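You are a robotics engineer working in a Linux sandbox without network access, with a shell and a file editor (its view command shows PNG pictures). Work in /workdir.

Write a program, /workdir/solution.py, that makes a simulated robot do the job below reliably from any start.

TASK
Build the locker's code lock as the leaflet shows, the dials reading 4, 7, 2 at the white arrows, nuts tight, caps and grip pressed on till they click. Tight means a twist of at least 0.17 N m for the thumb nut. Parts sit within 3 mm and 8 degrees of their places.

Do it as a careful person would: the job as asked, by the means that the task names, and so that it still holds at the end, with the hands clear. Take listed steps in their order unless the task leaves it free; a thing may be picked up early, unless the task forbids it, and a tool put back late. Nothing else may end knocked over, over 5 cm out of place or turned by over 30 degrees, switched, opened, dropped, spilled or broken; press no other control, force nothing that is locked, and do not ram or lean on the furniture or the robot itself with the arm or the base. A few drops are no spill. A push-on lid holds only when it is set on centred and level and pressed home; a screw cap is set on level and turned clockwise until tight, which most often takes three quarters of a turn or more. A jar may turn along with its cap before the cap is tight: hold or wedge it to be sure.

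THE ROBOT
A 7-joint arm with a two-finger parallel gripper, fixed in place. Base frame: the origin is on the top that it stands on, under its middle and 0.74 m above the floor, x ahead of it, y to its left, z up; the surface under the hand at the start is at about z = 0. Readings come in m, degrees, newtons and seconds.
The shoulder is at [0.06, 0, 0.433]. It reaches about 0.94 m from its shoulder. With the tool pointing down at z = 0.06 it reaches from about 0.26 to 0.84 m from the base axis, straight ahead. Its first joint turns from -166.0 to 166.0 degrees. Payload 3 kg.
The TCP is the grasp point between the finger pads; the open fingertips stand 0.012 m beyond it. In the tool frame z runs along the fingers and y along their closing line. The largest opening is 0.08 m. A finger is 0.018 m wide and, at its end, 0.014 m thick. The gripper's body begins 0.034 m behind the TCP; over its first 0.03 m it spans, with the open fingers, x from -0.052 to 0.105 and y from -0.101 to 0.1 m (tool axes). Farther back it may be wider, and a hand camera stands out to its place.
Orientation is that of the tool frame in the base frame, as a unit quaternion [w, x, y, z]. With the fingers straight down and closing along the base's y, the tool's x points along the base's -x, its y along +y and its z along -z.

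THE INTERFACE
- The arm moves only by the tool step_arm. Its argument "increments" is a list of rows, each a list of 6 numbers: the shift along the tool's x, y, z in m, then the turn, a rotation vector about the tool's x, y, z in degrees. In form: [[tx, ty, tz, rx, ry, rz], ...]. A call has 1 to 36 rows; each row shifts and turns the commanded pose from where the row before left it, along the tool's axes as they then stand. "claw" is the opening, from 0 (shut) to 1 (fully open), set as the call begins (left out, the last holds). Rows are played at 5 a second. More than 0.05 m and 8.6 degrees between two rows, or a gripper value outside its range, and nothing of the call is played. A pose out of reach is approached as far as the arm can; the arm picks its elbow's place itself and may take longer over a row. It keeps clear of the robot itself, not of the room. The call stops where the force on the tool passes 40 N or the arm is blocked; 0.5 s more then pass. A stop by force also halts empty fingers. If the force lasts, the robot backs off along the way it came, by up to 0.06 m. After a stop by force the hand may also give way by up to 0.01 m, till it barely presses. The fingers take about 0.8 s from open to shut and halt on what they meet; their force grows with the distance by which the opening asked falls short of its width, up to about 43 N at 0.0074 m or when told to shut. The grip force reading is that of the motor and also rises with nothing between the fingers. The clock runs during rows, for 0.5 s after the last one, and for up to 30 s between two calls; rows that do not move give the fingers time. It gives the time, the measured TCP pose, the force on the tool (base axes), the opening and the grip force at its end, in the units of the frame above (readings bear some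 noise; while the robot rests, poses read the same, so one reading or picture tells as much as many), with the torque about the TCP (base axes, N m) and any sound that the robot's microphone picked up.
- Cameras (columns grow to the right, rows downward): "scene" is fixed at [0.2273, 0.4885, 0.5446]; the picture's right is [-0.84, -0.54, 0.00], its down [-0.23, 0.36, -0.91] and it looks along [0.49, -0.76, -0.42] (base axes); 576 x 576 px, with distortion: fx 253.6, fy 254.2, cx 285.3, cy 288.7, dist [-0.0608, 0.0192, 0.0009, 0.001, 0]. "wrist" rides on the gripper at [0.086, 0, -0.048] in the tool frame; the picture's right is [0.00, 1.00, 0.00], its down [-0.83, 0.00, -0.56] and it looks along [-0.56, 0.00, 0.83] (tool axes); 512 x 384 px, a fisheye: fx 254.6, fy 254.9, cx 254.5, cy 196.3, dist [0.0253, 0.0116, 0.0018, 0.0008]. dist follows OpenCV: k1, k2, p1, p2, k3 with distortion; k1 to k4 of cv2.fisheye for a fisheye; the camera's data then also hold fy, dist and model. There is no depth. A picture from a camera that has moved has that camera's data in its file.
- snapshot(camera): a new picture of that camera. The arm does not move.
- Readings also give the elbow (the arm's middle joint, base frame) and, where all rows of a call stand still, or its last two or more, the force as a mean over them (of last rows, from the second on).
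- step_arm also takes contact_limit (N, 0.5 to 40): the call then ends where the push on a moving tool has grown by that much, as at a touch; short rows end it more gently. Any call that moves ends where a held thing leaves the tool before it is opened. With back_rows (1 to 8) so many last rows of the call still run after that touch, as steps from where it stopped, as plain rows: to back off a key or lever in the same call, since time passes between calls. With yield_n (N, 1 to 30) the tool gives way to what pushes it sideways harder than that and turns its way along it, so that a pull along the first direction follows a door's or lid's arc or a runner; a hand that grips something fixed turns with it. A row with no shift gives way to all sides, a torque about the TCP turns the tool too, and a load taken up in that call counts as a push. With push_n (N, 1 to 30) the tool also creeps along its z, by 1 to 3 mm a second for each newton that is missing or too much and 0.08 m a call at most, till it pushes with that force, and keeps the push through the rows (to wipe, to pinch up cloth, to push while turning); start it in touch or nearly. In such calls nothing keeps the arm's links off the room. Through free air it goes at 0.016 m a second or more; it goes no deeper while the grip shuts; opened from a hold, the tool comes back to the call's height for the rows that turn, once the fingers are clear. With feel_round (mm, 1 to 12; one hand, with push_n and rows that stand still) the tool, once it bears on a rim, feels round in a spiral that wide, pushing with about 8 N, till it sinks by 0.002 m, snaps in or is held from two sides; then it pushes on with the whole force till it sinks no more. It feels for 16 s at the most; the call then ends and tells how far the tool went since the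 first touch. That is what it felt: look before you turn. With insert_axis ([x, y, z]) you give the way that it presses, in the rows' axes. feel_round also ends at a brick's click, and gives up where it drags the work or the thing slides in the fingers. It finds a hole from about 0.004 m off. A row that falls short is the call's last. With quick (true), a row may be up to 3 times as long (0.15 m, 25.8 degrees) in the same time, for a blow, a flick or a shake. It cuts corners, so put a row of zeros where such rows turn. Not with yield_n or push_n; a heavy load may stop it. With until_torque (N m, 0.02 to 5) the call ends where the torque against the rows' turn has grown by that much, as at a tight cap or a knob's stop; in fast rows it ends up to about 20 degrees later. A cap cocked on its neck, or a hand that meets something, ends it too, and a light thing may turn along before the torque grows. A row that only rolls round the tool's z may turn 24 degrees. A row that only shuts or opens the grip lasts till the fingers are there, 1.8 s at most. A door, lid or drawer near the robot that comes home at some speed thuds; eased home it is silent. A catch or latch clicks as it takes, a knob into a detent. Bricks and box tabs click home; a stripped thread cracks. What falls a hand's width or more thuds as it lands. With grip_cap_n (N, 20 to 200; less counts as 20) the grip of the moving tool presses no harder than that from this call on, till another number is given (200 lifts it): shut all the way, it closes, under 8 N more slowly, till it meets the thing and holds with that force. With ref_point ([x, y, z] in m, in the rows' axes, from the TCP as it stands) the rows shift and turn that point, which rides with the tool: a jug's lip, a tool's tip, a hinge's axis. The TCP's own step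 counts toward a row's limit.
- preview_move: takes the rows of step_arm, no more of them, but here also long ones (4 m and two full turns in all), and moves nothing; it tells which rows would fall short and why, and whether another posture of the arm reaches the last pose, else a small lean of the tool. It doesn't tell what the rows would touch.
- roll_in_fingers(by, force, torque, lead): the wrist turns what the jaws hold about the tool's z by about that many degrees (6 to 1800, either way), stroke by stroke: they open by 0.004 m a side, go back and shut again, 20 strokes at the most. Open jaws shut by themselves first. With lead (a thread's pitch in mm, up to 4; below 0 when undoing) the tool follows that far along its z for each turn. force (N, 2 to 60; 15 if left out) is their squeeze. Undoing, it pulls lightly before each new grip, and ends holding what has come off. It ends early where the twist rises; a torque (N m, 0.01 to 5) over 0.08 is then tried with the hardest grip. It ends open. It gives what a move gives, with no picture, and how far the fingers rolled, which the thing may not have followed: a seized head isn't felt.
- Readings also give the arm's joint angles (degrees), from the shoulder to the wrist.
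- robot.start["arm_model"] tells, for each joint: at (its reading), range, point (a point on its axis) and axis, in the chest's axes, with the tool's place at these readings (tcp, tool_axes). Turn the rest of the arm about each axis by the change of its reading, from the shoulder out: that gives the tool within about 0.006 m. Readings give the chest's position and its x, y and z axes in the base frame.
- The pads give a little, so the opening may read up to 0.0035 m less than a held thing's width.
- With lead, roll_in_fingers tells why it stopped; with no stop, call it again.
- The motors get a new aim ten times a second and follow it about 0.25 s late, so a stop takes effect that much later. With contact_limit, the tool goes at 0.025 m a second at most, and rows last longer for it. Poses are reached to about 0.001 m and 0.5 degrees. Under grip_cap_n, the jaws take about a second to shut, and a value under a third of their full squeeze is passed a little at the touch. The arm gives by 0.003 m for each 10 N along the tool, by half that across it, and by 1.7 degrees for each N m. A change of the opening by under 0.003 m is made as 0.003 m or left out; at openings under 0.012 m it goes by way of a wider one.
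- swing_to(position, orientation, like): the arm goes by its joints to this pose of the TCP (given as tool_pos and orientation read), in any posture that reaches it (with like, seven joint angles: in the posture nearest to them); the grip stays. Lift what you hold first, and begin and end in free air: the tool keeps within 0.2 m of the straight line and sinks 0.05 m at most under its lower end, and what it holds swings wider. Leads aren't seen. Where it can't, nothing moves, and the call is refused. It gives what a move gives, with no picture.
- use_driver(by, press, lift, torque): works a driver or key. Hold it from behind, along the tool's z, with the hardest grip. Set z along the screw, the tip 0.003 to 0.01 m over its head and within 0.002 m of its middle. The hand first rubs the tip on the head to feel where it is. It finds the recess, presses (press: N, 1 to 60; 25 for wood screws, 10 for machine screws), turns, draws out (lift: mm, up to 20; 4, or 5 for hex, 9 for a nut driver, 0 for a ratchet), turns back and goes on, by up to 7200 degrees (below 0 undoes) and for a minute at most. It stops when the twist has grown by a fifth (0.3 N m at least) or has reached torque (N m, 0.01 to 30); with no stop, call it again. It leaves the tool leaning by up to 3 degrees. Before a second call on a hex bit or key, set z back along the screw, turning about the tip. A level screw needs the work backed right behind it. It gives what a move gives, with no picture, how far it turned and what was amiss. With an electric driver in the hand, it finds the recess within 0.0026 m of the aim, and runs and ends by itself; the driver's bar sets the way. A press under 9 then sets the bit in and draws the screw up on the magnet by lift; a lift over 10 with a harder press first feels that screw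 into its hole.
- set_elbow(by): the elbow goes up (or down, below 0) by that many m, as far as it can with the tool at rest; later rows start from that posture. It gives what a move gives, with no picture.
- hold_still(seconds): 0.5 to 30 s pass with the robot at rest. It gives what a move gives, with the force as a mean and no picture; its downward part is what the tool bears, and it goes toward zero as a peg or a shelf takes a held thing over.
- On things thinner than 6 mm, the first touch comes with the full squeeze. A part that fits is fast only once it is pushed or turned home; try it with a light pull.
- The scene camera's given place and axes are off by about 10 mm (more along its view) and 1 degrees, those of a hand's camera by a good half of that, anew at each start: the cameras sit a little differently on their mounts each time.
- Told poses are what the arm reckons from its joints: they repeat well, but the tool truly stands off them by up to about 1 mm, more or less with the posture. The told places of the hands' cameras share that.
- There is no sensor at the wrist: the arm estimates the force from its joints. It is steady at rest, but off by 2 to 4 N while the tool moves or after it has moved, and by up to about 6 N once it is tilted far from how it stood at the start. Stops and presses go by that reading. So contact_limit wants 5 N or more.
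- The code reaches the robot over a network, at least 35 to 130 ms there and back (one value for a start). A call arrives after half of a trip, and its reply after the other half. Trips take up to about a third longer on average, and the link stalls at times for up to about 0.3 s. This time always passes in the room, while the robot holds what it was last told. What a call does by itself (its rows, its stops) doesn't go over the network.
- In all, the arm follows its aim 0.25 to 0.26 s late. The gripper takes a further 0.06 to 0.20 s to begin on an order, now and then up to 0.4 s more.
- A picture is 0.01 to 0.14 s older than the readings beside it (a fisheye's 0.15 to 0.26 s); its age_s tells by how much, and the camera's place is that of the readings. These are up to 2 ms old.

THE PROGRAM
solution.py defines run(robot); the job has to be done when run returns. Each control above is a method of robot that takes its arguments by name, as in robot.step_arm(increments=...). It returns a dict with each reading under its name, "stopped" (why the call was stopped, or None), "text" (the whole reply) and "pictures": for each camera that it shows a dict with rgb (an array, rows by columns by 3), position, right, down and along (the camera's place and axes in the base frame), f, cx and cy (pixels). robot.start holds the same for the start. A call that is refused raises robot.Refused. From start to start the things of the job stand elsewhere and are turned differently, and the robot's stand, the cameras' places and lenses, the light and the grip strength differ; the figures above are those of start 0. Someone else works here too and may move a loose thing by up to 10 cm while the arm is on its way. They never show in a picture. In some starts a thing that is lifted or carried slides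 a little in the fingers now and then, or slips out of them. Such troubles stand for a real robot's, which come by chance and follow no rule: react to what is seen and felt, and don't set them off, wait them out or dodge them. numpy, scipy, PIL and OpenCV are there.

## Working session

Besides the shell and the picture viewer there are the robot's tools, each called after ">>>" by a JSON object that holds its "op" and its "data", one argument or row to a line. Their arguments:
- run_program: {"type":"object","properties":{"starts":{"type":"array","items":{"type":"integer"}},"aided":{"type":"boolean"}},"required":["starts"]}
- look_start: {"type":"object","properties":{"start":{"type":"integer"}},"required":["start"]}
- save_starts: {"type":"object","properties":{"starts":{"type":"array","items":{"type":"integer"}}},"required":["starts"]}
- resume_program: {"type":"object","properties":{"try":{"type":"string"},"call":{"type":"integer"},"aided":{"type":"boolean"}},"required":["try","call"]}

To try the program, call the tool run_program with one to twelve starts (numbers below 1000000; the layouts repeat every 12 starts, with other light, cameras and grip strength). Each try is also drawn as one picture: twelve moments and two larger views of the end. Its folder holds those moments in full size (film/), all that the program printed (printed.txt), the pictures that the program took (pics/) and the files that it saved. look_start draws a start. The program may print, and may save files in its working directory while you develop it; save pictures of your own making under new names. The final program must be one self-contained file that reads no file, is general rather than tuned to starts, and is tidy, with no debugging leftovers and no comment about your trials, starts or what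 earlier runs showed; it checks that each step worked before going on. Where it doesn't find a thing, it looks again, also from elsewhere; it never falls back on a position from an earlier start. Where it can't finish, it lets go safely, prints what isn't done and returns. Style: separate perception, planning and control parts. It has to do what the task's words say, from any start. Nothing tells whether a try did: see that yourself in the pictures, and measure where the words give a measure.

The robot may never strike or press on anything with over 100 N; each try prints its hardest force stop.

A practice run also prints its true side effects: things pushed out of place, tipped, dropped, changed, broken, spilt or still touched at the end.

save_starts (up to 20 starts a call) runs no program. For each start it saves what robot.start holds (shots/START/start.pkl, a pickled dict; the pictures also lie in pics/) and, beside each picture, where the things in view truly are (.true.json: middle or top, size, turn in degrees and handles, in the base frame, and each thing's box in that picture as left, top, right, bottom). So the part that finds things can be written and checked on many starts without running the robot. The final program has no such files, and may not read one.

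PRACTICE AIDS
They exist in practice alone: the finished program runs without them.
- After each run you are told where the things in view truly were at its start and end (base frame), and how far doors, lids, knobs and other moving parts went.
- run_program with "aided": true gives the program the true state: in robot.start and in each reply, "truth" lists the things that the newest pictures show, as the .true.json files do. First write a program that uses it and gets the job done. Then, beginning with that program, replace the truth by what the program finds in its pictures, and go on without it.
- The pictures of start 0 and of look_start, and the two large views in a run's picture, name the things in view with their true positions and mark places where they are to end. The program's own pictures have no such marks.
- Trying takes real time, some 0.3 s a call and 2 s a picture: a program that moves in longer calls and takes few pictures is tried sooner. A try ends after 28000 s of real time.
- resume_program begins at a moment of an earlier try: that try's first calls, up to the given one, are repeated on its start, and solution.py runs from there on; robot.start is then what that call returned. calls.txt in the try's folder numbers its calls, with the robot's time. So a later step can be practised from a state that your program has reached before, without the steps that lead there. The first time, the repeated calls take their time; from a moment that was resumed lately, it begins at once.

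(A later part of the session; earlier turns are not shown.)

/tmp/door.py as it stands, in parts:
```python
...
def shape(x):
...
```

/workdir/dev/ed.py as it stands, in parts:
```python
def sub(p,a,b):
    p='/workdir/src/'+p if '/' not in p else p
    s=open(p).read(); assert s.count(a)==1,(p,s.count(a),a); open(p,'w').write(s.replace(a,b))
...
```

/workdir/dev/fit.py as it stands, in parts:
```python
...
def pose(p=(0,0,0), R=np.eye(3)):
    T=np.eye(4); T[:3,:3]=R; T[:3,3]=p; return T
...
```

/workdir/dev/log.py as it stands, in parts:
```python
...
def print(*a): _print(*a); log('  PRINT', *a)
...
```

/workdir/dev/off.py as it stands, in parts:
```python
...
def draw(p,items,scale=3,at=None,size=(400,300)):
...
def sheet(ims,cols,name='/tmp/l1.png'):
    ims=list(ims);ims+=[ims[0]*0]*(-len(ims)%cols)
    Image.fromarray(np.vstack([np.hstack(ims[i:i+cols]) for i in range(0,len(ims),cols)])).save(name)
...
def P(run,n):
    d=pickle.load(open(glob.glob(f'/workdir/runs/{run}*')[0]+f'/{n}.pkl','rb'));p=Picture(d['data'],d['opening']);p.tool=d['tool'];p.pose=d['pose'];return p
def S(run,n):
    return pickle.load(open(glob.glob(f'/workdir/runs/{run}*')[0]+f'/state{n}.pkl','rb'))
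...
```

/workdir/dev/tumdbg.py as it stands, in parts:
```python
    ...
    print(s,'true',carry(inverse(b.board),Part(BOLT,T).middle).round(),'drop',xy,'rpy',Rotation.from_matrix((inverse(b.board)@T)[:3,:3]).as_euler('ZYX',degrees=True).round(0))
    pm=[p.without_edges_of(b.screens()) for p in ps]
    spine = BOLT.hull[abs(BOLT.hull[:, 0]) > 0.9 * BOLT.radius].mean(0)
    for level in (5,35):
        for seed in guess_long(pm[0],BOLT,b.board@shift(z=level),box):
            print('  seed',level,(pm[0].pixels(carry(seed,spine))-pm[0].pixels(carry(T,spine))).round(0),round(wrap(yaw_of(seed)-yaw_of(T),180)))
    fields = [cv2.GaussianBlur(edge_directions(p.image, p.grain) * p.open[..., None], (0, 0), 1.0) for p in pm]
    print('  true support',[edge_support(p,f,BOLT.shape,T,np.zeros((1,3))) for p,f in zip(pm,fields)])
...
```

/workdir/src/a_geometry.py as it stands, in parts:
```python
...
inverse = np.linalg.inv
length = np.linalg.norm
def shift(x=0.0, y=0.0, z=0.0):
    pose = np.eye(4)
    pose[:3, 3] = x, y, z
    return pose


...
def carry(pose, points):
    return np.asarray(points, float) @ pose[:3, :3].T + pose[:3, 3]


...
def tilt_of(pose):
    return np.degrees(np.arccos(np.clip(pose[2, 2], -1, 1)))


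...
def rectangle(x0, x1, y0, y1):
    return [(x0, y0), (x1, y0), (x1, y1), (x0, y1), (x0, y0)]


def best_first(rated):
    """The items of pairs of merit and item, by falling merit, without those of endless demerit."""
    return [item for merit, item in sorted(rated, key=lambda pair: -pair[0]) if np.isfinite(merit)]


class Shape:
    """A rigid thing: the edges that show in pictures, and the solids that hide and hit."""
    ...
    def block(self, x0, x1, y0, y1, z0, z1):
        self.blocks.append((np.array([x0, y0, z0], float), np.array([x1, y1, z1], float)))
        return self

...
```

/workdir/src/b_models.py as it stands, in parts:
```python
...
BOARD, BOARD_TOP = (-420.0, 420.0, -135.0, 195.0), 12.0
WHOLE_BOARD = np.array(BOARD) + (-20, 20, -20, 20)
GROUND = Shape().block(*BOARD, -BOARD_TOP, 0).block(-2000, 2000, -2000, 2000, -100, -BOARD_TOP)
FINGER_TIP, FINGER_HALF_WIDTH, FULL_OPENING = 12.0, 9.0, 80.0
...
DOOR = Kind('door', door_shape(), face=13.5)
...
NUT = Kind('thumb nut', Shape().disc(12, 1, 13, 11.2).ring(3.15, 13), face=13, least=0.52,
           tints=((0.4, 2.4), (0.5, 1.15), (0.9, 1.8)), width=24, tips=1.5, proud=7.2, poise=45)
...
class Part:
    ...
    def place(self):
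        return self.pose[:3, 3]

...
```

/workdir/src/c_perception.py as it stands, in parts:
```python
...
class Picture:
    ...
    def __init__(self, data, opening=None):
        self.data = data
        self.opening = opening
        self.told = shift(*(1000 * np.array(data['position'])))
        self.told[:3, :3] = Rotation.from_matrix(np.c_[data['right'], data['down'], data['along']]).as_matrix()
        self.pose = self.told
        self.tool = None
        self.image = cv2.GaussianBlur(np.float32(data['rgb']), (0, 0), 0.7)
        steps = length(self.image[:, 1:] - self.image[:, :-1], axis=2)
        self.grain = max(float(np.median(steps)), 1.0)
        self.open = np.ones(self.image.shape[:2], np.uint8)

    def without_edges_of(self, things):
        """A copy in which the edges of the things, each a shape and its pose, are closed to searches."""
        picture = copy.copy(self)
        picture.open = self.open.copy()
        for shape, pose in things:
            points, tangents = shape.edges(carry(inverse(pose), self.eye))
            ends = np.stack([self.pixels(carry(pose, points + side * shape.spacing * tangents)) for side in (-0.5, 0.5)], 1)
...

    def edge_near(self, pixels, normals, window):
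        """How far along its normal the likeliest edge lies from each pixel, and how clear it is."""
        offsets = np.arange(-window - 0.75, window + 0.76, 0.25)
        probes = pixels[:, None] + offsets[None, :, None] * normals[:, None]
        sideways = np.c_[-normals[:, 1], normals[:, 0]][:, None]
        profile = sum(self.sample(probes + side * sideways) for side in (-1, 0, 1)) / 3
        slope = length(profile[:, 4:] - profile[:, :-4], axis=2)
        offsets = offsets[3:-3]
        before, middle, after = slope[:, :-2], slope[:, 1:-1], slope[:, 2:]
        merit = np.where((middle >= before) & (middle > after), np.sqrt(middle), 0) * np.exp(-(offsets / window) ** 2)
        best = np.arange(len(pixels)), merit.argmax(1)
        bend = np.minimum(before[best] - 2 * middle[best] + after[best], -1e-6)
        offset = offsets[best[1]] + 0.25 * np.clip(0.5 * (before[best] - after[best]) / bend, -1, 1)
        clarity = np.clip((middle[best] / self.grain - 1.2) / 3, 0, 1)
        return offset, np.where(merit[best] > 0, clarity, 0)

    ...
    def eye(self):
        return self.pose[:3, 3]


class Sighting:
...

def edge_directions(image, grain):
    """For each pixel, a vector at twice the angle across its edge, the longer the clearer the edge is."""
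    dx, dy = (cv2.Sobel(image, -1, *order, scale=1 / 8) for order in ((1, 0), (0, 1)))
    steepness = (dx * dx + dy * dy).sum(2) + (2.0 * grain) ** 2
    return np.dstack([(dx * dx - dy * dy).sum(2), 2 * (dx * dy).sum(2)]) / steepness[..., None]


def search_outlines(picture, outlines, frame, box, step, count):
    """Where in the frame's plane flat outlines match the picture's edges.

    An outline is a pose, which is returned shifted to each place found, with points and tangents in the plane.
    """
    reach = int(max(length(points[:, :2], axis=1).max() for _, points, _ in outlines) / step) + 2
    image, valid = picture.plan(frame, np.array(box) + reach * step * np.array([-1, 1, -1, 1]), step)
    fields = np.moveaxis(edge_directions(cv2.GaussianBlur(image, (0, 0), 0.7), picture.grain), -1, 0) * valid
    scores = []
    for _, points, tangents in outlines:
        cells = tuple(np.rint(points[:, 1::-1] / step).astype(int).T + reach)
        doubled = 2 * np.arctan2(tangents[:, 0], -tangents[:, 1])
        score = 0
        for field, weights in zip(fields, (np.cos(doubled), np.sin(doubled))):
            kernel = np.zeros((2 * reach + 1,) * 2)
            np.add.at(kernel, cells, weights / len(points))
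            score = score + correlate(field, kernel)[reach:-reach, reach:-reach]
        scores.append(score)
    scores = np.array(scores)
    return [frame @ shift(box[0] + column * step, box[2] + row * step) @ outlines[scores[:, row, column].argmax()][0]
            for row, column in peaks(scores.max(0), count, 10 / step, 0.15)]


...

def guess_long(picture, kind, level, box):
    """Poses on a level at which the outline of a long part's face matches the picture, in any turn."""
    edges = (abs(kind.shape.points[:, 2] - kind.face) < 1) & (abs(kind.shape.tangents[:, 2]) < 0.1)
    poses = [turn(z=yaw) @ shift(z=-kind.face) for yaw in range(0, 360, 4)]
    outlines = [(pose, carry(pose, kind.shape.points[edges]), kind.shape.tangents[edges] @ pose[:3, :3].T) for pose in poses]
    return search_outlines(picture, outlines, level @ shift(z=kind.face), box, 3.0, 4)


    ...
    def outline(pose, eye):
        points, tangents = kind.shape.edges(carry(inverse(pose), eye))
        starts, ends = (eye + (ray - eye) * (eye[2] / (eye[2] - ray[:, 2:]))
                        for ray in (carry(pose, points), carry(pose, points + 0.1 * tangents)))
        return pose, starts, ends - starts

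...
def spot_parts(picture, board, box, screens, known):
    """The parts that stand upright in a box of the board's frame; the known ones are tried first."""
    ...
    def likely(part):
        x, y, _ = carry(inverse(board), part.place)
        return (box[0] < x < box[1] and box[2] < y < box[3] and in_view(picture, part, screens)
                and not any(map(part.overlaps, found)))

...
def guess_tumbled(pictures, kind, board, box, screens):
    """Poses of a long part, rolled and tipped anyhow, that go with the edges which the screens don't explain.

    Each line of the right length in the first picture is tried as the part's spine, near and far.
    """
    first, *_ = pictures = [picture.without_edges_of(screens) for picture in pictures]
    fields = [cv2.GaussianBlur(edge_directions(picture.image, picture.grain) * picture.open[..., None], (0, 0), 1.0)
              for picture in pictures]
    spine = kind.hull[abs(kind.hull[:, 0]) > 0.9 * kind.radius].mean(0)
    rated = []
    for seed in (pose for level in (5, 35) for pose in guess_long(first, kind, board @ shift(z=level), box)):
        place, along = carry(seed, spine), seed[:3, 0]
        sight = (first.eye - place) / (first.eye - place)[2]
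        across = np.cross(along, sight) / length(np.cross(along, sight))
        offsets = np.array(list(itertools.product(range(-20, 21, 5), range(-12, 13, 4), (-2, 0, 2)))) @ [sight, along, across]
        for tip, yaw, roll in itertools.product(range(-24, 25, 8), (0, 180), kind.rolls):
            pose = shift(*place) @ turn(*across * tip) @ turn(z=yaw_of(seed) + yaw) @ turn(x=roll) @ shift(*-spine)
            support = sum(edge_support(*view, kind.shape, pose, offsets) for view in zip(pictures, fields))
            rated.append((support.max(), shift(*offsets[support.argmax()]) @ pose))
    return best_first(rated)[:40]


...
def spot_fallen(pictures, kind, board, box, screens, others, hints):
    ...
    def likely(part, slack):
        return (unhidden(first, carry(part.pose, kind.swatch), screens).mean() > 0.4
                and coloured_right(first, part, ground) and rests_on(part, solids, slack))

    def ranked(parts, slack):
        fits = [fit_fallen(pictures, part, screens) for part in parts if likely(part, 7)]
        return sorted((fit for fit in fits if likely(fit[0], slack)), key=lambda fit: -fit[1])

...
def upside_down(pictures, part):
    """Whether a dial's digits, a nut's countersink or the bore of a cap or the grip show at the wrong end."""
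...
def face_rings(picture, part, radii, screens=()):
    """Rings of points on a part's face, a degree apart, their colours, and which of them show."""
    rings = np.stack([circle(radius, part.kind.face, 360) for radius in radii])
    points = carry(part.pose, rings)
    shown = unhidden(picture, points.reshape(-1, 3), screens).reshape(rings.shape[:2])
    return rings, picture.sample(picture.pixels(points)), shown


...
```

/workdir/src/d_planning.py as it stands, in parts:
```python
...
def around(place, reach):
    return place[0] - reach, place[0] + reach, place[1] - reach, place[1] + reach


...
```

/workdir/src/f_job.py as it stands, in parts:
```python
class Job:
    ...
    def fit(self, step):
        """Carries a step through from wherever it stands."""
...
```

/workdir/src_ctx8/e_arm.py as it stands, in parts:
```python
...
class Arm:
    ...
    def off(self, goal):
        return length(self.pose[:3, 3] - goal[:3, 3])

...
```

```bash
cd /workdir; cat dev/ed.py; python3 - <<'EOF'
exec(open('dev/ed.py').read())
f='src/c_perception.py'
s=open(f).read()
old=s[s.index("def edge_directions(image, grain):"):s.index("def search_outlines")]
s=s.replace(old,'')
s=s.replace('''        self.open = np.ones(self.image.shape[:2], np.uint8)

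    def without_edges_of(self, things):
        """A copy in which the edges of the things, each a shape and its pose, are closed to searches."""
        picture = copy.copy(self)
        picture.open = self.open.copy()
''','''        self.open = np.ones(self.image.shape[:2], np.uint8)
        self.crisp_only = False

    def without_edges_of(self, things):
        """A copy in which searches see neither soft shades nor the edges of the things, each a shape and its pose."""
        picture = copy.copy(self)
        picture.open, picture.crisp_only = self.open.copy(), True
''')
s=s.replace('''    def edge_near(self, pixels, normals, window):''','''    def edge_directions(self, image):
        """For each pixel of the image or a plan of it, a vector at twice the angle across its edge, as long as that is clear."""
        dx, dy = (cv2.Sobel(image, -1, *order, scale=1 / 8) for order in ((1, 0), (0, 1)))
        steepness = np.sqrt((dx * dx + dy * dy).sum(2)) + 1e-3
        ridge = np.maximum(steepness - cv2.GaussianBlur(steepness, (0, 0), 2), 0) if self.crisp_only else steepness
        weight = (ridge / steepness) ** 2 / (ridge ** 2 + (2 * self.grain) ** 2)
        return np.dstack([(dx * dx - dy * dy).sum(2), 2 * (dx * dy).sum(2)]) * weight[..., None]

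    def edge_near(self, pixels, normals, window):''')
s=s.replace("edge_directions(cv2.GaussianBlur(image, (0, 0), 0.7), picture.grain)","picture.edge_directions(cv2.GaussianBlur(image, (0, 0), 0.7))")
s=s.replace("edge_directions(picture.image, picture.grain)","picture.edge_directions(picture.image)")
s=s.replace("def guess_long(picture, kind, level, box):","def guess_long(picture, kind, level, box, step=3.0):")
s=s.replace("box, 3.0, 4)","box, step, 4)")
s=s.replace("guess_long(first, kind, board @ shift(z=level), box)","guess_long(first, kind, board @ shift(z=level), box, 2.0)")
s=s.replace("first, *_ = pictures = [picture.without_edges_of(screens) for picture in pictures]","first, *_ = pictures = [picture.without_edges_of([(GROUND, board), *screens]) for picture in pictures]")
open(f,'w').write(s)
f='src/b_models.py'
s=open(f).read()
s=s.replace("GROUND = Shape().block(*BOARD, -BOARD_TOP, 0).block(-2000, 2000, -2000, 2000, -100, -BOARD_TOP)","GROUND = Shape(4.0).outline(rectangle(*BOARD), 0, -BOARD_TOP).block(*BOARD, -BOARD_TOP, 0)\nGROUND.block(-2000, 2000, -2000, 2000, -100, -BOARD_TOP)")
open(f,'w').write(s)
EOF
sed -i 's/edge_directions(p.image, p.grain)/p.edge_directions(p.image)/; s/b.board@shift(z=level),box)/b.board@shift(z=level),box,2.0)/; s/without_edges_of(b.screens())/without_edges_of([(GROUND,b.board)]+b.screens())/' dev/tumdbg.py
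OMP_NUM_THREADS=1 python3 dev/tumdbg.py | grep -v seed; OMP_NUM_THREADS=1 python3 dev/tumble.py
```

```text
def sub(p,a,b):
    p='/workdir/src/'+p if '/' not in p else p
    s=open(p).read(); assert s.count(a)==1,(p,s.count(a),a); open(p,'w').write(s.replace(a,b))
def between(p,a,b,new):
    p='/workdir/src/'+p if '/' not in p else p
    s=open(p).read(); i=s.index(a); j=len(s) if b is None else s.index(b,i+1); open(p,'w').write(s[:i]+new+s[j:])
101 true [-100.   40.   40.] drop [-93.1   8.7] rpy [-15.  -7. -25.]
  true support [array([0.19]), array([0.21])]
  9s [(27, 179), (25, 180), (2, 5), (22, 172), (5, 15), (32, 155), (47, 164), (24, 172), (6, 25), (32, 173), (18, 180), (25, 173), (32, 179), (30, 179), (19, 173), (42, 157), (42, 165), (53, 172), (22, 75), (16, 55)]
  best support [array([0.19]), array([0.14])]
102 true [-17. -19.  42.] drop [-22.7 -19.6] rpy [-10.  -1. -19.]
  true support [array([0.27]), array([0.34])]
  9s [(25, 179), (25, 179), (2, 2), (1, 2), (24, 163), (1, 2), (1, 2), (22, 173), (24, 163), (22, 173), (20, 171), (25, 173), (2, 7), (1, 7), (2, 7), (25, 179), (22, 179), (25, 173), (21, 173), (1, 7)]
  best support [array([0.22]), array([0.21])]
103 true [-60.  58.  31.] drop [-70.6  33.2] rpy [  -3.    0. -117.]
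  true support [array([0.24]), array([0.26])]
  10s [(107, 177), (118, 177), (24, 179), (1, 17), (25, 179), (89, 5), (23, 179), (22, 172), (24, 179), (99, 5), (23, 172), (24, 168), (2, 3), (99, 5), (28, 163), (22, 179), (36, 144), (24, 168), (25, 144), (27, 144)]
  best support [array([0.05]), array([0.22])]
104 true [-29. -20.  45.] drop [-38.6 -27.6] rpy [  7.   7. -13.]
  true support [array([0.29]), array([0.27])]
  9s [(34, 179), (39, 179), (29, 173), (39, 179), (27, 179), (37, 179), (32, 107), (40, 179), (39, 147), (3, 7), (16, 179), (29, 172), (34, 174), (37, 157), (5, 13), (17, 171), (36, 113), (35, 173), (36, 127), (34, 179)]
  best support [array([0.24]), array([0.16])]
034_start101 the bolt 19s [-100.   30.   20.] rpy [ 165.    7. -155.] q0.74 takes 0 drag None 5s
034_start102 the bolt 24s [-18. -27.  20.] rpy [ 170.    2. -159.] q0.79 takes 0 drag None 10s
034_start103 the bolt 17s [-60.  58.  31.] rpy [  -3.    0. -117.] q0.81 o38 hold [  0. -12.   4.] lean 48 -> 28 tilt 41 3s
034_start104 the bolt 19s [-29. -20.  45.] rpy [  7.   7. -13.] q0.81 o24 hold [25.  9. 18.] lean 15 -> 0 tilt 1 5s
034_start106 the bolt 15s [-66.   1.  43.] rpy [-0.  4. 23.] q0.79 o24 hold [25.  9. 18.] lean 24 -> 12 tilt 0 7s
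034_start109 the bolt 16s [ -1. -34.  33.] rpy [-0.  0.  0.] q0.72 o24 hold [25.  9. 18.] lean 0 -> 0 tilt 0 11s
034_start100 the cover 31s [126. 105.  11.] rpy [-1. -3. -4.] q0.84 o72 hold [24.  0. 10.] lean 9 -> 4 tilt 1 4s
034_start105 the cover 26s [138. 111.   9.] rpy [-1. -0.  9.] q0.86 o72 hold [ 3.  0. 16.] lean 9 -> 0 tilt 0 1s
034_start107 the cover 19s [ 0. -8. 34.] rpy [-0.  0.  0.] q0.87 o72 hold [-0.  0. 10.] lean 0 -> 0 tilt 0 9s
034_start108 the cover 22s [107.  93.  12.] rpy [ -1.   0. -18.] q0.84 takes 0 drag [-0. 25.  0.] 2s
034_start106 the grip 12s [-28. -23.  47.] rpy [-116.   84. -168.] q0.75 takes 0 drag [ -0. -25.   0.] 14s
034_start107 the left nut 14s [-119.    1.   25.] rpy [ -3.  89. 170.] q0.76 o38 hold [-2.  0. 13.] lean 48 -> 24 tilt 19 7s
034_start109 the left cap 15s [ 29. -50.  20.] rpy [-90.   1.  -2.] q0.96 takes 0 drag [  8. -24.   0.] 68s
034_start100 the middle cap 21s [49. 49. 19.] rpy [91.  0. -1.] q0.85 o34 hold [-0. -0. 12.] lean 0 -> 0 tilt 1 35s
```

```bash
cd /workdir; python3 - <<'EOF'
exec(open('dev/ed.py').read())
sub('c_perception.py',"        return sorted((fit for fit in fits if likely(fit[0], slack)), key=lambda fit: -fit[1])",
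"        return best_first((quality - kind.long * tilt_of(part.pose) / 1800, (part, quality))\n                          for part, quality in fits if likely(part, slack))")
EOF
awk '/STEP 5/{f=1} f' runs/034_start107/log.txt | grep -v -E '^\s+(fit|sink|see_door|held)' | cut -c1-190 | head -70
```

```text
STEP 5 the left nut call~212 t 489.1
  pic 45 inspect c216 J 82 70 -5 59 -11 58 -64
  pic 46 grasp c218 J 69 67 2 71 -3 42 -78
  DROP the left nut -122.7 0.3 66.3
  SETBACK dropped on purpose
  PRINT the left nut: dropped on purpose
STEP 5 the left nut call~227 t 514.9
  pic 47 search c229 J 76 30 -4 119 4 31 -52
  pic 48 search c233 J 68 34 2 120 -1 26 -172
    FALLEN thumb nut 2 -119.0 1.1 24.8 tilt 91 q 0.77
  pic 49 examine c235 J 68 36 1 121 -2 24 -171
  pic 50 examine c239 J 68 37 0 119 0 24 67
  pic 51 examine c243 J 69 37 1 118 -2 24 -51
    FALLEN thumb nut 3 -120.1 0.9 25.4 tilt 92 q 0.78
  PRINT a thumb nut has fallen and is taken up again
    WAYUP thumb nut -119.6 1.0 25.4 tilt 88 None
  SETBACK the thumb nut lies where it cannot be taken
  PRINT the left nut: the thumb nut lies where it cannot be taken
STEP 5 the left nut call~244 t 565.5
  pic 52 search c246 J 72 30 0 118 -1 32 -49
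  pic 53 search c250 J 68 35 1 119 -1 27 -172
    FALLEN thumb nut 2 -118.7 1.2 24.8 tilt 92 q 0.76
  pic 54 examine c252 J 68 36 1 121 -2 23 -171
  pic 55 examine c256 J 69 37 -1 119 1 25 66
  pic 56 examine c260 J 69 37 1 118 -1 25 -50
    FALLEN thumb nut 3 -120.1 0.9 25.6 tilt 91 q 0.79
  PRINT a thumb nut has fallen and is taken up again
    WAYUP thumb nut -119.6 1.0 25.6 tilt 89 o31 261.3 539.6 39.7 h95(rel 26) lean 24 -> 229.6 607.1 26.7 h255(rel 181) lean 24 tilt 41
  SETBACK the fingers met something beside the thumb nut
  PRINT the left nut: the fingers met something beside the thumb nut
STEP 5 the left nut call~266 t 625.0
  pic 57 search c268 J 77 32 -6 116 6 33 -28
  pic 58 search c272 J 66 34 2 119 -2 27 -145
    FALLEN thumb nut 2 -119.1 1.3 24.6 tilt 90 q 0.76
  pic 59 examine c274 J 68 36 2 120 -4 24 -142
  pic 60 examine c278 J 68 37 1 119 -0 24 74
  pic 61 examine c282 J 68 37 2 118 -2 25 -43
    FALLEN thumb nut 3 -120.3 0.8 24.7 tilt 92 q 0.77
  PRINT a thumb nut has fallen and is taken up again
    WAYUP thumb nut -119.8 0.9 24.6 tilt 88 None
  SETBACK the thumb nut lies where it cannot be taken
  PRINT the left nut: the thumb nut lies where it cannot be taken
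STEP 5 the left nut call~283 t 674.2
  pic 62 search c285 J 69 31 3 117 -3 32 -41
  pic 63 search c289 J 70 34 -1 119 1 27 -166
    FALLEN thumb nut 2 -118.9 1.0 24.4 tilt 91 q 0.75
  pic 64 examine c291 J 71 36 -2 121 3 23 -167
  pic 65 examine c295 J 69 37 0 119 0 24 74
  pic 66 examine c299 J 68 37 2 118 -3 25 -43
    FALLEN thumb nut 3 -120.0 1.0 24.8 tilt 91 q 0.77
  PRINT a thumb nut has fallen and is taken up again
    WAYUP thumb nut -119.5 1.0 24.8 tilt 89 o38 261.3 539.5 38.9 h95(rel 25) lean 24 -> 229.6 607.0 26.7 h255(rel 181) lean 24 tilt 41
  SETBACK the fingers met something beside the thumb nut
  PRINT the left nut: the fingers met something beside the thumb nut
STEP 5 the left nut call~305 t 731.9
  pic 67 search c307 J 73 32 -2 116 2 32 -26
  pic 68 search c311 J 67 34 1 119 -2 27 -145
    FALLEN thumb nut 2 -120.3 1.0 24.7 tilt 90 q 0.71
  pic 69 examine c313 J 68 36 1 120 -3 23 -143
  pic 70 examine c317 J 69 37 -0 118 0 25 74
  pic 71 examine c321 J 68 37 2 118 -3 25 -42
    FALLEN thumb nut 3 -120.3 1.4 25.1 tilt 91 q 0.72
  PRINT a thumb nut has fallen and is taken up again
    WAYUP thumb nut -119.8 1.4 25.1 tilt 89 o31 261.7 539.8 49.1 h97(rel 27) lean 8 -> 434.8 434.4 36.0 h46(rel -3) lean 8 tilt 89
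  pic 72 inspect c334 J 64 48 -7 102 -9 41 -41
    gone ['thumb nut(-9 170 0)'] new []
  pic 73 examine c336 J 50 39 0 119 -1 22 -56
  pic 74 examine c340 J 47 38 2 122 -3 21 -175
  pic 75 examine c344 J 51 39 -2 119 3 23 60
    FALLEN thumb nut 3 -13.2 173.6 11.4 tilt 93 q 0.75
```

```bash
cd /workdir; grep -n -B6 -A3 -E "refused" runs/034_start105/log.txt | cut -c1-260 | head -40; echo; grep -n -B5 -A3 -E "40|force" runs/034_start100/log.txt | grep -B5 -A3 '!!' | cut -c1-220 | head -70
```

```text
30-    orient -0.0 0.0 0.0 0.0 0.0 -34.0
31-  pic 16 grasp c55 J 73 52 -5 99 7 30 -82
32-    fit fit_standing 0.1 -0.3 0.1 -0.0 0.0 0.0 q 0.74
33-    sink 6.0 err 0.4 0.1 0.5 F 0.7 1.5 1.4 
34-    !! t130 stopped in row 5: the held thing left the tool; the commanded pose is now the measured one [] op 0.0 at 294.5 560.5 74.5
35-  DROP the left wheel -149.4 23.1 33.9
36:  SETBACK the robot refused a move: row 1 steps farther than a row can; nothing moved
37:  PRINT the left wheel: the robot refused a move: row 1 steps farther than a row can; nothing moved
38-STEP 1 the left wheel call~61 t 130.9
39-  pic 17 search c63 J 73 32 -3 114 3 33 -87
40-    gone [] new ['wheel(-186 28 -0)']

175-    FALLEN thumb nut 3 67.9 -7.5 44.1 tilt 1 q 0.75
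176-  PRINT a thumb nut has fallen and is taken up again
177-    WAYUP thumb nut 67.9 -7.5 44.1 tilt 1 o38 265.4 374.2 62.6 h87(rel 26) lean 0 -> 442.7 369.4 25.0 h41(rel -3) lean 0 tilt 1
178-    sink 6.0 err -0.1 -0.0 -0.3 F -1.0 1.1 1.0 
179-    sink 6.0 err -0.5 -0.2 2.3 F -2.3 0.2 0.7 stop
180:    !! t711 stopped in row 1: the force on the tool passed its limit at 40 N (the readings are from after the stop); the commanded pose is now the measured one [] op 33.1 at 442.4 368.9 24.4
181-    !! t720 None ['heard: thud'] op 80.0 at 428.4 438.0 83.0
182:  pic 60 inspect c313 J 61 44 -9 110 -8 37 -40
183-    gone ['thumb nut(70 169 0)'] new []
184-  pic 61 examine c315 J 45 36 0 126 -1 18 -55
--
280-    sink 6.0 err -0.1 0.1 12.7 F -0.2 -0.7 1.8 stop
281-    sink 6.0 err 0.1 0.2 12.8 F -0.1 -0.3 0.5 stop
282-    sink 6.0 err 0.1 -0.2 12.7 F -0.4 0.4 1.5 stop
283-    sink 6.0 err 0.3 -0.0 12.5 F 0.1 0.2 0.7 stop
284-    sink 6.0 err -0.6 0.3 12.9 F -0.3 0.0 0.3 stop
285:    !! t1137 stopped in row 3: the force on the tool passed its limit at 40 N (the readings are from after the stop); the commanded pose is now the measured one [] op 40.8 at 277.1 392.3 74.2
286-    sink 6.0 err 0.3 -0.3 12.9 F -0.4 -0.4 0.9 stop
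287:    !! t1144 stopped in row 12: it sank and bears again, or is held from two sides; the commanded pose is now the measured one [] op 40.8 at 273.8 394.1 62.4
288-    push 12.0 {'feel_round': 4} -2.4 1.4 -12.5 F -0.8 0.8 1.0
289-  pic 93 see_seated c505 J 74 32 -6 125 -8 36 -25
290-    see_door -0.1 0.0 -0.1 -0.0 0.0 0.0 q 0.93
--
438-    see_door -0.0 0.1 -0.1 0.0 0.0 0.0 q 0.94
439-    post 0.5 -0.2 -0.0 0.0 0.0 -0.0
--
443-    sink 6.0 err 0.4 -0.2 4.5 F 0.0 -1.2 1.1 stop
444-    push 18.0 {} 0.2 0.4 -0.4 F -1.3 -4.3 16.8
445-    !! t1678 None ['heard: snap'] op 0.0 at 248.6 417.6 82.0
446-    push 30.0 {} 0.3 -0.1 -1.1 F -1.2 -9.9 30.4
447-    push 6.0 {} -0.3 0.0 0.2 F 1.5 -2.4 6.1
448:  pic 134 see_seated c755 J 46 26 17 140 -26 17 -18
```

```bash
cd /workdir; awk '/pic 75 examine/{f=1} f' runs/034_start107/log.txt | grep -v -E '^\s+(see_door)' | cut -c1-170 | head -48; sed -n 170,190p runs/034_start100/log.txt | cut -c1-200
```

```text
  pic 75 examine c344 J 51 39 -2 119 3 23 60
    FALLEN thumb nut 3 -13.2 173.6 11.4 tilt 93 q 0.75
  PRINT a thumb nut has fallen and is taken up again
    WAYUP thumb nut -13.6 173.9 11.4 tilt 87 o38 434.0 433.1 27.5 h45(rel -4) lean 16 -> 390.3 491.3 26.6 h90(rel 34) lean 52 tilt 19
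    sink 6.0 err -0.9 -0.3 -0.3 F 0.5 -0.4 1.2 
    sink 6.0 err 0.9 0.0 3.2 F -0.2 -2.1 0.8 stop
  SETBACK the thumb nut does not stand where it was seen
  PRINT the left nut: the thumb nut does not stand where it was seen
STEP 5 the left nut call~356 t 860.0
  pic 76 inspect c358 J 55 55 7 85 -17 54 -18
  pic 77 grasp c360 J 46 49 9 110 -18 22 -22
    fit fit_standing -0.0 0.3 -0.5 -0.0 -0.0 0.0 q 0.62
    sink 6.0 err 0.6 -0.3 -0.2 F 0.5 0.1 0.6 
  pic 78 aim c366 J 48 40 18 122 -31 23 -44
    held -0.1 -0.0 13.4 change -0.0 -0.0 -0.1 -0.0 -0.0 0.0 q 0.86
    sink 6.0 err 0.5 0.2 13.2 F 1.1 1.0 -0.1 stop
    sink 12.0 err -0.2 0.1 2.0 F -0.8 -3.4 7.0 
  pic 79 see_seated c376 J 54 34 15 123 -20 25 -51
    fit see_seated -0.1 0.2 0.3 -0.0 -0.0 -0.0 q 0.67
    fit see_seated -0.1 0.2 -3.2 -0.0 -0.0 -0.0 q 0.67
    fit see_seated -0.3 0.2 2.9 0.0 0.0 -0.0 q 0.37
  pic 80 see_seated c380 J 71 31 -1 128 1 22 -166
    fit see_seated -0.3 0.0 -0.6 -0.0 -0.0 0.0 q 0.68
    fit see_seated -0.4 0.1 -4.1 -0.0 -0.0 0.0 q 0.68
    fit see_seated -0.1 -0.0 1.2 0.0 -0.0 -0.0 q 0.34
  pic 81 see_seated c384 J 72 33 -1 123 2 24 -46
    fit see_seated -0.2 0.3 0.7 -0.0 -0.0 0.0 q 0.58
    fit see_seated -0.1 0.4 -2.7 -0.0 -0.0 0.0 q 0.58
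    fit see_seated -0.2 0.4 3.5 -0.0 0.0 -0.0 q 0.35
  SETBACK the left nut is not seen in its place
  PRINT the left nut: the left nut is not seen in its place
STEP 5 the left nut call~385 t 906.7
  pic 82 see_seated c387 J 72 33 -2 123 2 24 -46
    fit see_seated -0.1 0.3 0.7 -0.0 -0.0 0.0 q 0.63
    fit see_seated -0.0 0.4 -2.8 -0.0 -0.0 0.0 q 0.62
    fit see_seated -0.3 0.4 3.2 -0.0 -0.0 -0.0 q 0.33
  pic 83 see_seated c390 J 72 33 -2 123 2 24 -46
    fit see_seated -0.1 0.3 0.6 -0.0 -0.0 -0.0 q 0.57
    fit see_seated -0.0 0.3 -2.8 -0.0 -0.0 0.0 q 0.57
    fit see_seated -0.3 0.5 3.3 -0.0 -0.0 -0.0 q 0.38
  pic 84 see_seated c394 J 71 31 -1 128 1 21 -167
    fit see_seated -0.4 -0.1 -0.7 -0.0 -0.0 0.0 q 0.66
    fit see_seated -0.4 -0.0 -4.1 -0.0 -0.0 0.0 q 0.66
    fit see_seated 0.0 -0.0 0.9 0.0 -0.0 -0.0 q 0.35
  pic 85 see_seated c398 J 71 33 -0 123 0 24 -45
    fit see_seated -0.1 0.3 0.8 -0.0 -0.0 -0.0 q 0.62
    fit see_seated -0.1 0.3 -2.6 -0.0 -0.0 -0.0 q 0.62
    fit see_seated -0.3 0.5 3.6 -0.0 -0.0 -0.0 q 0.34
  pic 56 search c290 J 59 20 2 148 -1 12 -162
    FALLEN thumb nut 2 67.8 -8.0 43.7 tilt 4 q 0.73
  pic 57 examine c292 J 61 19 1 151 -2 10 -160
  pic 58 examine c296 J 62 20 -1 149 2 11 75
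  pic 59 examine c300 J 60 20 1 148 -2 11 -40
    FALLEN thumb nut 3 67.9 -7.5 44.1 tilt 1 q 0.75
  PRINT a thumb nut has fallen and is taken up again
    WAYUP thumb nut 67.9 -7.5 44.1 tilt 1 o38 265.4 374.2 62.6 h87(rel 26) lean 0 -> 442.7 369.4 25.0 h41(rel -3) lean 0 tilt 1
    sink 6.0 err -0.1 -0.0 -0.3 F -1.0 1.1 1.0 
    sink 6.0 err -0.5 -0.2 2.3 F -2.3 0.2 0.7 stop
    !! t711 stopped in row 1: the force on the tool passed its limit at 40 N (the readings are from after the stop); the commanded pose is now the measured one [] op 33.1 at 442.4 368.9 24.4
    !! t720 None ['heard: thud'] op 80.0 at 428.4 438.0 83.0
  pic 60 inspect c313 J 61 44 -9 110 -8 37 -40
    gone ['thumb nut(70 169 0)'] new []
  pic 61 examine c315 J 45 36 0 126 -1 18 -55
  pic 62 examine c319 J 43 34 1 129 -2 17 -175
  pic 63 examine c323 J 45 35 -2 126 3 18 60
    FALLEN thumb nut 3 None
  SETBACK the thumb nut does not stand where it was seen
  PRINT the right nut: the thumb nut does not stand where it was seen
STEP 6 the right nut call~324 t 750.8
```

```bash
cd /workdir; cat > /tmp/v.py <<'EOF'
exec(open('/workdir/dev/off.py').read())
ims=[]
b=S('034_start107',0)[2]
for n in (73,74,75): ims.append(draw(P('034_start107','p%d'%n),[],5,carry(b,(-13.2,173.6,11.4)),(300,260)))
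for n in (76,77): ims.append(draw(P('034_start107','p%d'%n),[],5,(390.3,491.3,20),(300,260)))
for n in (57,): ims.append(draw(P('034_start100','p%d'%n),[],5,(265.4,374.2,56),(300,260)))
for n in (60,61,62,63): ims.append(draw(P('034_start100','p%d'%n),[],1.2,(442.7,369.4,20),(300,260)))
sheet(ims,5)
EOF
python3 /tmp/v.py; sed -n 190,215p runs/034_start100/log.txt | cut -c1-160
```

```text
STEP 6 the right nut call~324 t 750.8
  pic 64 search c326 J 44 25 -3 128 2 27 59
    gone ['cap(176 114 -0)', 'cap(1 341 -0)'] new []
  pic 65 search c330 J 46 29 -2 131 3 21 -60
    FALLEN thumb nut 2 176.4 70.8 16.2 tilt 83 q 0.68
  pic 66 examine c332 J 45 23 -0 154 3 3 -59
  pic 67 examine c336 J 41 22 0 156 -6 2 -172
  pic 68 examine c340 J 41 23 1 154 0 3 61
    FALLEN thumb nut 3 None
  pic 69 survey c344 J 34 -10 0 171 -0 19 -186
  pic 70 survey c346 J 48 18 12 132 -7 31 -156
    gone [] new ['thumb nut(1 91 0)']
  pic 71 inspect c350 J 83 38 -17 128 -18 15 -74
  pic 72 grasp c352 J 47 44 6 123 -15 15 -113
    fit fit_standing -0.1 0.0 -0.2 -0.0 -0.0 -0.0 q 0.81
    sink 6.0 err 0.6 0.1 -0.4 F -0.1 0.4 0.3 
  pic 73 aim c358 J 65 27 -2 150 15 4 -56
    held -0.6 -0.0 13.1 change -0.0 -0.0 -0.0 0.0 0.0 0.0 q 0.87
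    see_door -0.9 0.4 0.2 0.0 0.0 -0.1 q 0.92
    sink 6.0 err -0.2 -0.7 13.3 F -0.1 0.2 0.3 stop
    sink 12.0 err -0.2 -0.3 12.9 F -0.7 -0.2 -0.2 stop
    sink 6.0 err -0.4 0.2 13.4 F -1.5 -1.1 0.7 stop
    sink 6.0 err -0.2 -0.2 8.7 F -0.9 -0.2 -0.5 stop
  pic 74 see_seated c371 J 68 20 -5 151 12 9 -53
    see_door 0.4 0.5 -0.1 0.0 -0.0 0.1 q 0.93
    fit see_seated 0.2 -0.2 5.8 0.0 0.0 0.0 q 0.69
```

View /tmp/l1.png

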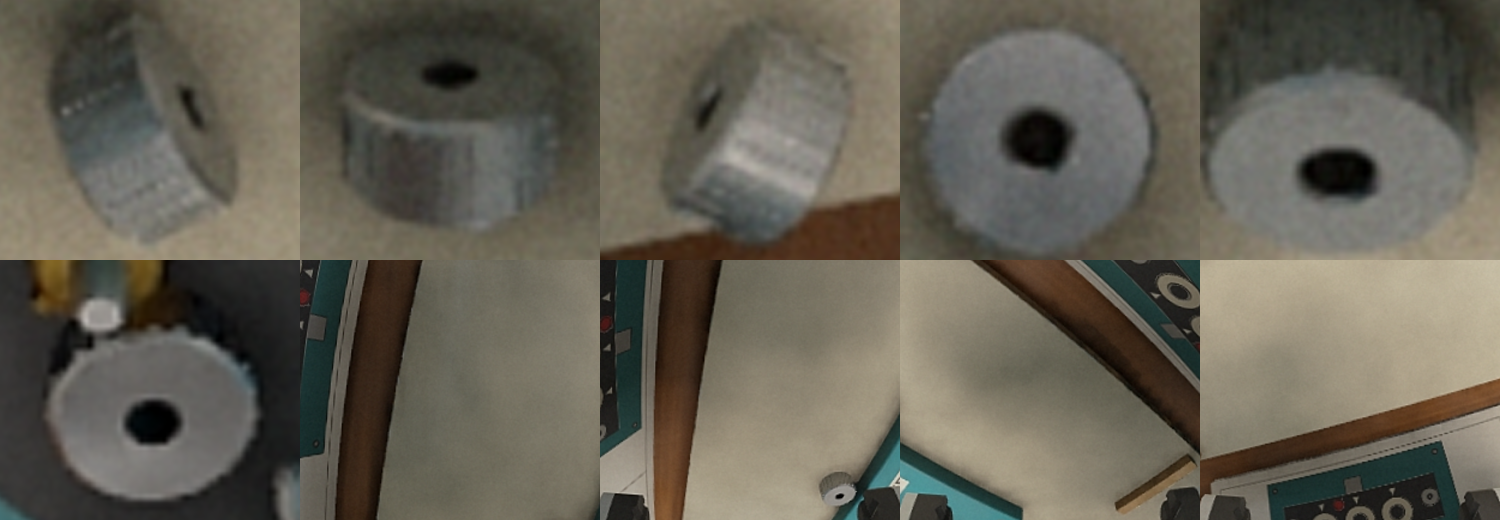

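```bash
cd /workdir; grep -n "341" runs/034_start100/log.txt | cut -c1-200 | head; cat > /tmp/v.py <<'EOF'
exec(open('/workdir/dev/off.py').read())
import re
radii=np.array([2,2.6,3,3.3,3.6,3.9,4.2,4.6,5,6,7.5])
def prof(p,part):
    c=face_rings(p,part,radii)[1].mean(2); ref=np.percentile(c[-1],60)
    return (np.median(c,1)/ref),np.percentile(c[4],25)/ref,np.percentile(c[5],25)/ref
print(radii)
for d in sorted(glob.glob('runs/033*'))+sorted(glob.glob('runs/034_start10[07]')):
    run=d.split('/')[-1]; txt=open(d+'/log.txt').read()
    st=S(run,5); 
    seg=txt.split('STEP 5',1)[1].split('STEP 7')[0]
    for n in re.findall(r'pic (\d+) inspect',seg)[:1 if '033' in run else 9]:
        p=P(run,'p'+n); scr=[(DOOR.shape,st[3])]
        c=carry(inverse(st[2]),p.eye)
        for part in spot_parts(p,st[2],around(c,50),scr,[]):
            if part.kind is NUT and length(part.place[:2]-p.eye[:2])<45:
                a,b,c2=prof(p,part); print(run[-3:],n,a,'%.2f %.2f'%(b,c2),upside_down([p],part),'z%.1f'%(part.place[2]-st[2][2,3]))
EOF
OMP_NUM_THREADS=1 python3 /tmp/v.py
```

```text
151:    gone ['cap(50 349 -0)', 'thumb nut(37 323 -0)'] new ['cap(1 341 -0)']
192:    gone ['cap(176 114 -0)', 'cap(1 341 -0)'] new []
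[2.  2.6 3.  3.3 3.6 3.9 4.2 4.6 5.  6.  7.5]
t52 32 [0.32 0.4  0.56 0.7  0.84 0.92 0.94 0.94 0.95 0.95 0.93] 0.79 0.85 False z-0.0
t53 32 [0.24 0.34 0.54 0.73 0.87 0.96 0.99 0.99 0.99 0.99 0.99] 0.85 0.94 False z-0.0
t54 34 [0.21 0.32 0.51 0.67 0.82 0.9  0.94 0.95 0.95 0.95 0.96] 0.70 0.78 False z0.0
t55 36 [0.24 0.31 0.53 0.73 0.89 0.97 1.   1.   1.   0.99 0.99] 0.86 0.93 False z-0.0
t56 35 [0.26 0.33 0.53 0.71 0.87 0.97 1.   1.   0.99 0.99 0.99] 0.85 0.94 False z-0.0
t57 33 [0.28 0.39 0.57 0.72 0.85 0.92 0.96 0.98 0.98 0.99 0.98] 0.83 0.91 False z-0.0
t58 31 [0.19 0.21 0.4  0.64 0.87 0.98 0.99 0.98 0.97 0.97 0.96] 0.76 0.87 False z-0.0
t59 42 [0.24 0.32 0.49 0.67 0.81 0.91 0.95 0.96 0.96 0.96 0.97] 0.76 0.84 False z-0.0
t60 52 [0.22 0.35 0.53 0.69 0.83 0.91 0.96 0.98 0.98 0.97 0.97] 0.78 0.87 False z-0.0
t61 31 [0.3  0.42 0.6  0.75 0.86 0.94 0.98 0.99 0.99 0.99 0.99] 0.85 0.93 False z0.0
100 45 [0.23 0.28 0.46 0.66 0.86 0.97 1.   0.99 0.98 0.97 0.96] 0.80 0.89 False z0.0
100 51 [0.22 0.26 0.45 0.67 0.85 0.96 0.99 0.99 0.99 0.98 0.98] 0.82 0.93 False z-0.0
100 53 [0.21 0.26 0.46 0.66 0.85 0.96 0.99 0.99 0.98 0.98 0.96] 0.80 0.90 False z-0.0
100 71 [0.32 0.37 0.52 0.68 0.83 0.94 0.99 0.99 0.98 0.98 0.97] 0.80 0.91 False z-0.0
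107 45 [0.26 0.34 0.51 0.67 0.8  0.88 0.93 0.94 0.93 0.94 0.95] 0.71 0.79 False z-0.0
107 76 [0.09 0.21 0.39 0.55 0.71 0.83 0.89 0.95 0.98 0.98 0.97] 0.63 0.76 False z0.0
```

```bash
cd /workdir; cat > /tmp/v.py <<'EOF'
exec(open('/workdir/dev/off.py').read())
import re
from multiprocessing import Pool
def one(d):
    out=[]
    run=d.split('/')[-1]; txt=open(d+'/log.txt').read()
    if 'STEP 5' not in txt: return out
    st=S(run,5)
    seg=txt.split('STEP 5',1)[1].split('STEP 7')[0]
    for n in re.findall(r'pic (\d+) inspect',seg)[:5]:
        p=P(run,'p'+n); scr=[(DOOR.shape,st[3])]
        c=carry(inverse(st[2]),p.eye)
        for part in spot_parts(p,st[2],around(c,50),scr,[]):
            if part.kind is NUT and length(part.place[:2]-p.eye[:2])<45:
                d1,l1=np.percentile(face_rings(p,part,(3.6,7.5))[1].mean(2),(25,75))
                radii=np.arange(0.25,6,0.5); c=face_rings(p,part,radii)[1].mean((1,2))
                ref=c[-2:].mean(); dark=c[:4].min()
                req=np.sqrt((np.clip((ref-c)/(ref-dark),0,1)[4:]*2*radii[4:]*0.5).sum()+4)
                out.append('%s/%s %.2f r%.2f'%(run[-3:],n,d1/l1,req))
    return out
with Pool(2) as pool:
    for o in pool.imap(one,sorted(glob.glob('runs/03[034]*'))):
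        if o: print(' | '.join(o))
EOF
OMP_NUM_THREADS=1 python3 /tmp/v.py
```

```text
t43/31 0.88 r3.13 | t43/37 0.88 r3.12
t44/34 0.87 r3.10 | t44/36 0.84 r3.02 | t44/41 0.88 r3.07 | t44/43 0.80 r2.98
t46/42 0.81 r3.16 | t46/47 0.87 r3.19 | t46/50 0.90 r3.17
t47/34 0.85 r3.15 | t47/39 0.87 r3.08 | t47/41 0.86 r3.09
t48/38 0.85 r3.20 | t48/44 0.85 r3.20 | t48/46 0.87 r3.17
t49/33 0.86 r3.12
t50/32 0.88 r3.26 | t50/37 0.92 r3.21 | t50/39 0.90 r3.25
t52/32 0.89 r3.22 | t52/37 0.87 r3.17 | t52/39 0.86 r3.15
t53/32 0.88 r3.16 | t53/37 0.87 r3.16 | t53/39 0.86 r3.09
t54/34 0.74 r3.16 | t54/39 0.87 r3.23
t55/36 0.90 r3.15 | t55/41 0.89 r3.13
t56/35 0.89 r3.20 | t56/37 0.86 r3.06 | t56/42 0.89 r3.20 | t56/44 0.90 r3.02
t57/33 0.87 r3.17 | t57/38 0.87 r3.15 | t57/40 0.81 r3.09
t58/31 0.82 r3.24 | t58/36 0.88 r3.24
t59/42 0.83 r3.23 | t59/47 0.87 r3.18 | t59/49 0.81 r3.15
t60/52 0.85 r3.16 | t60/57 0.88 r3.13 | t60/59 0.90 r3.10
t61/31 0.87 r3.14 | t61/36 0.88 r3.09 | t61/38 0.85 r3.03 | t61/42 0.84 r2.97 | t61/46 0.83 r3.03
100/45 0.87 r3.24 | 100/51 0.87 r3.25 | 100/53 0.85 r3.21
106/64 0.84 r3.24 | 106/67 0.83 r3.13 | 106/71 0.79 r3.15
107/45 0.77 r3.18 | 107/76 0.73 r3.30
109/68 0.87 r3.24 | 109/71 0.90 r3.21 | 109/75 0.90 r3.23 | 109/77 0.75 r3.16
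```

```bash
cd /workdir; grep -n -E "STEP|gone|DROP|SETBACK|FALLEN|WAYUP|pic .* (search|survey)" runs/034_start100/log.txt | sed -n 1,62p | cut -c1-330
```

```text
8:  pic 8 survey c28 J 60 18 0 132 -0 31 -169
9:    gone [] new ['wheel(-190 30 -0)', 'wheel(-190 -40 -0)', 'dial(179 61 -0)', 'grip(-270 -30 0)']
10:  pic 9 survey c32 J 68 58 3 61 -3 61 -119
11:    gone [] new ['bolt(-315 121 6)', 'wheel(-190 99 -0)', 'thumb nut(-335 40 -0)', 'thumb nut(-270 40 0)']
12:  pic 10 survey c34 J 36 -11 -4 172 -3 19 -156
13:    gone ['dial(179 61 -0)'] new ['cover(260 155 8)', 'dial(190 61 -0)', 'dial(329 61 -0)', 'dial(259 61 -0)', 'cap(249 -14 0)', 'cap(189 -14 -0)', 'cap(309 -14 -0)']
14:STEP 0 the bolt call~34 t 64.6
28:STEP 1 the left wheel call~55 t 115.5
43:STEP 2 the middle wheel call~76 t 153.3
58:STEP 3 the right wheel call~97 t 193.0
64:  DROP the right wheel -112.9 62.4 29.7
65:  SETBACK dropped on purpose
67:STEP 3 the right wheel call~112 t 223.3
68:  pic 25 search c115 J 75 37 -15 107 15 38 50
69:  pic 26 search c119 J 63 38 -0 112 1 30 -59
70:    FALLEN wheel 2 -113.6 63.1 30.3 tilt 0 q 0.82
74:    FALLEN wheel 3 -113.5 62.8 29.8 tilt 0 q 0.81
76:    WAYUP wheel -113.5 62.8 29.8 tilt 0 o28 338.3 554.6 50.0 h10(rel -54) lean 0 -> 424.7 509.7 36.4 h6(rel -48) lean 0 tilt 0
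93:STEP 4 the cover call~161 t 347.8
100:  DROP the cover 132.5 106.2 76.1
101:  SETBACK dropped on purpose
103:STEP 4 the cover call~178 t 384.4
104:  pic 36 search c180 J 53 18 -2 140 2 22 -41
105:    gone [] new ['cap(176 114 -0)']
106:  pic 37 search c184 J 46 24 0 141 -2 16 -161
107:    FALLEN cover 2 126.1 104.9 11.4 tilt 5 q 0.84
111:    FALLEN cover 3 126.2 105.0 11.0 tilt 5 q 0.89
113:    WAYUP cover 126.2 105.0 11.0 tilt 5 o72 376.8 294.7 33.1 h88(rel 45) lean 5 -> 423.1 389.8 25.1 h89(rel 42) lean 0 tilt 0
117:    gone [] new ['thumb nut(18 319 -0)']
130:STEP 5 the left nut call~220 t 505.8
144:STEP 6 the right nut call~240 t 540.2
146:    gone ['thumb nut(18 319 -0)'] new ['cap(50 349 -0)', 'thumb nut(37 323 -0)']
147:  SETBACK the thumb nut does not stand where it was seen
149:STEP 6 the right nut call~246 t 556.1
151:    gone ['cap(50 349 -0)', 'thumb nut(37 323 -0)'] new ['cap(1 341 -0)']
152:  SETBACK the thumb nut does not stand where it was seen
154:STEP 6 the right nut call~253 t 574.2
165:  DROP the right nut 60.0 -7.7 77.1
166:  SETBACK dropped on purpose
168:STEP 6 the right nut call~284 t 641.5
169:  pic 55 search c286 J 75 15 -10 146 7 19 -45
170:  pic 56 search c290 J 59 20 2 148 -1 12 -162
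171:    FALLEN thumb nut 2 67.8 -8.0 43.7 tilt 4 q 0.73
175:    FALLEN thumb nut 3 67.9 -7.5 44.1 tilt 1 q 0.75
177:    WAYUP thumb nut 67.9 -7.5 44.1 tilt 1 o38 265.4 374.2 62.6 h87(rel 26) lean 0 -> 442.7 369.4 25.0 h41(rel -3) lean 0 tilt 1
183:    gone ['thumb nut(70 169 0)'] new []
187:    FALLEN thumb nut 3 None
188:  SETBACK the thumb nut does not stand where it was seen
190:STEP 6 the right nut call~324 t 750.8
191:  pic 64 search c326 J 44 25 -3 128 2 27 59
192:    gone ['cap(176 114 -0)', 'cap(1 341 -0)'] new []
193:  pic 65 search c330 J 46 29 -2 131 3 21 -60
194:    FALLEN thumb nut 2 176.4 70.8 16.2 tilt 83 q 0.68
198:    FALLEN thumb nut 3 None
199:  pic 69 survey c344 J 34 -10 0 171 -0 19 -186
200:  pic 70 survey c346 J 48 18 12 132 -7 31 -156
201:    gone [] new ['thumb nut(1 91 0)']
218:STEP 7 the left dial call~371 t 870.7
224:  DROP the left dial 34.6 41.2 66.3
225:  SETBACK dropped on purpose
227:STEP 7 the left dial call~388 t 907.0
228:  pic 77 search c392 J 60 18 2 140 -2 22 -89
```

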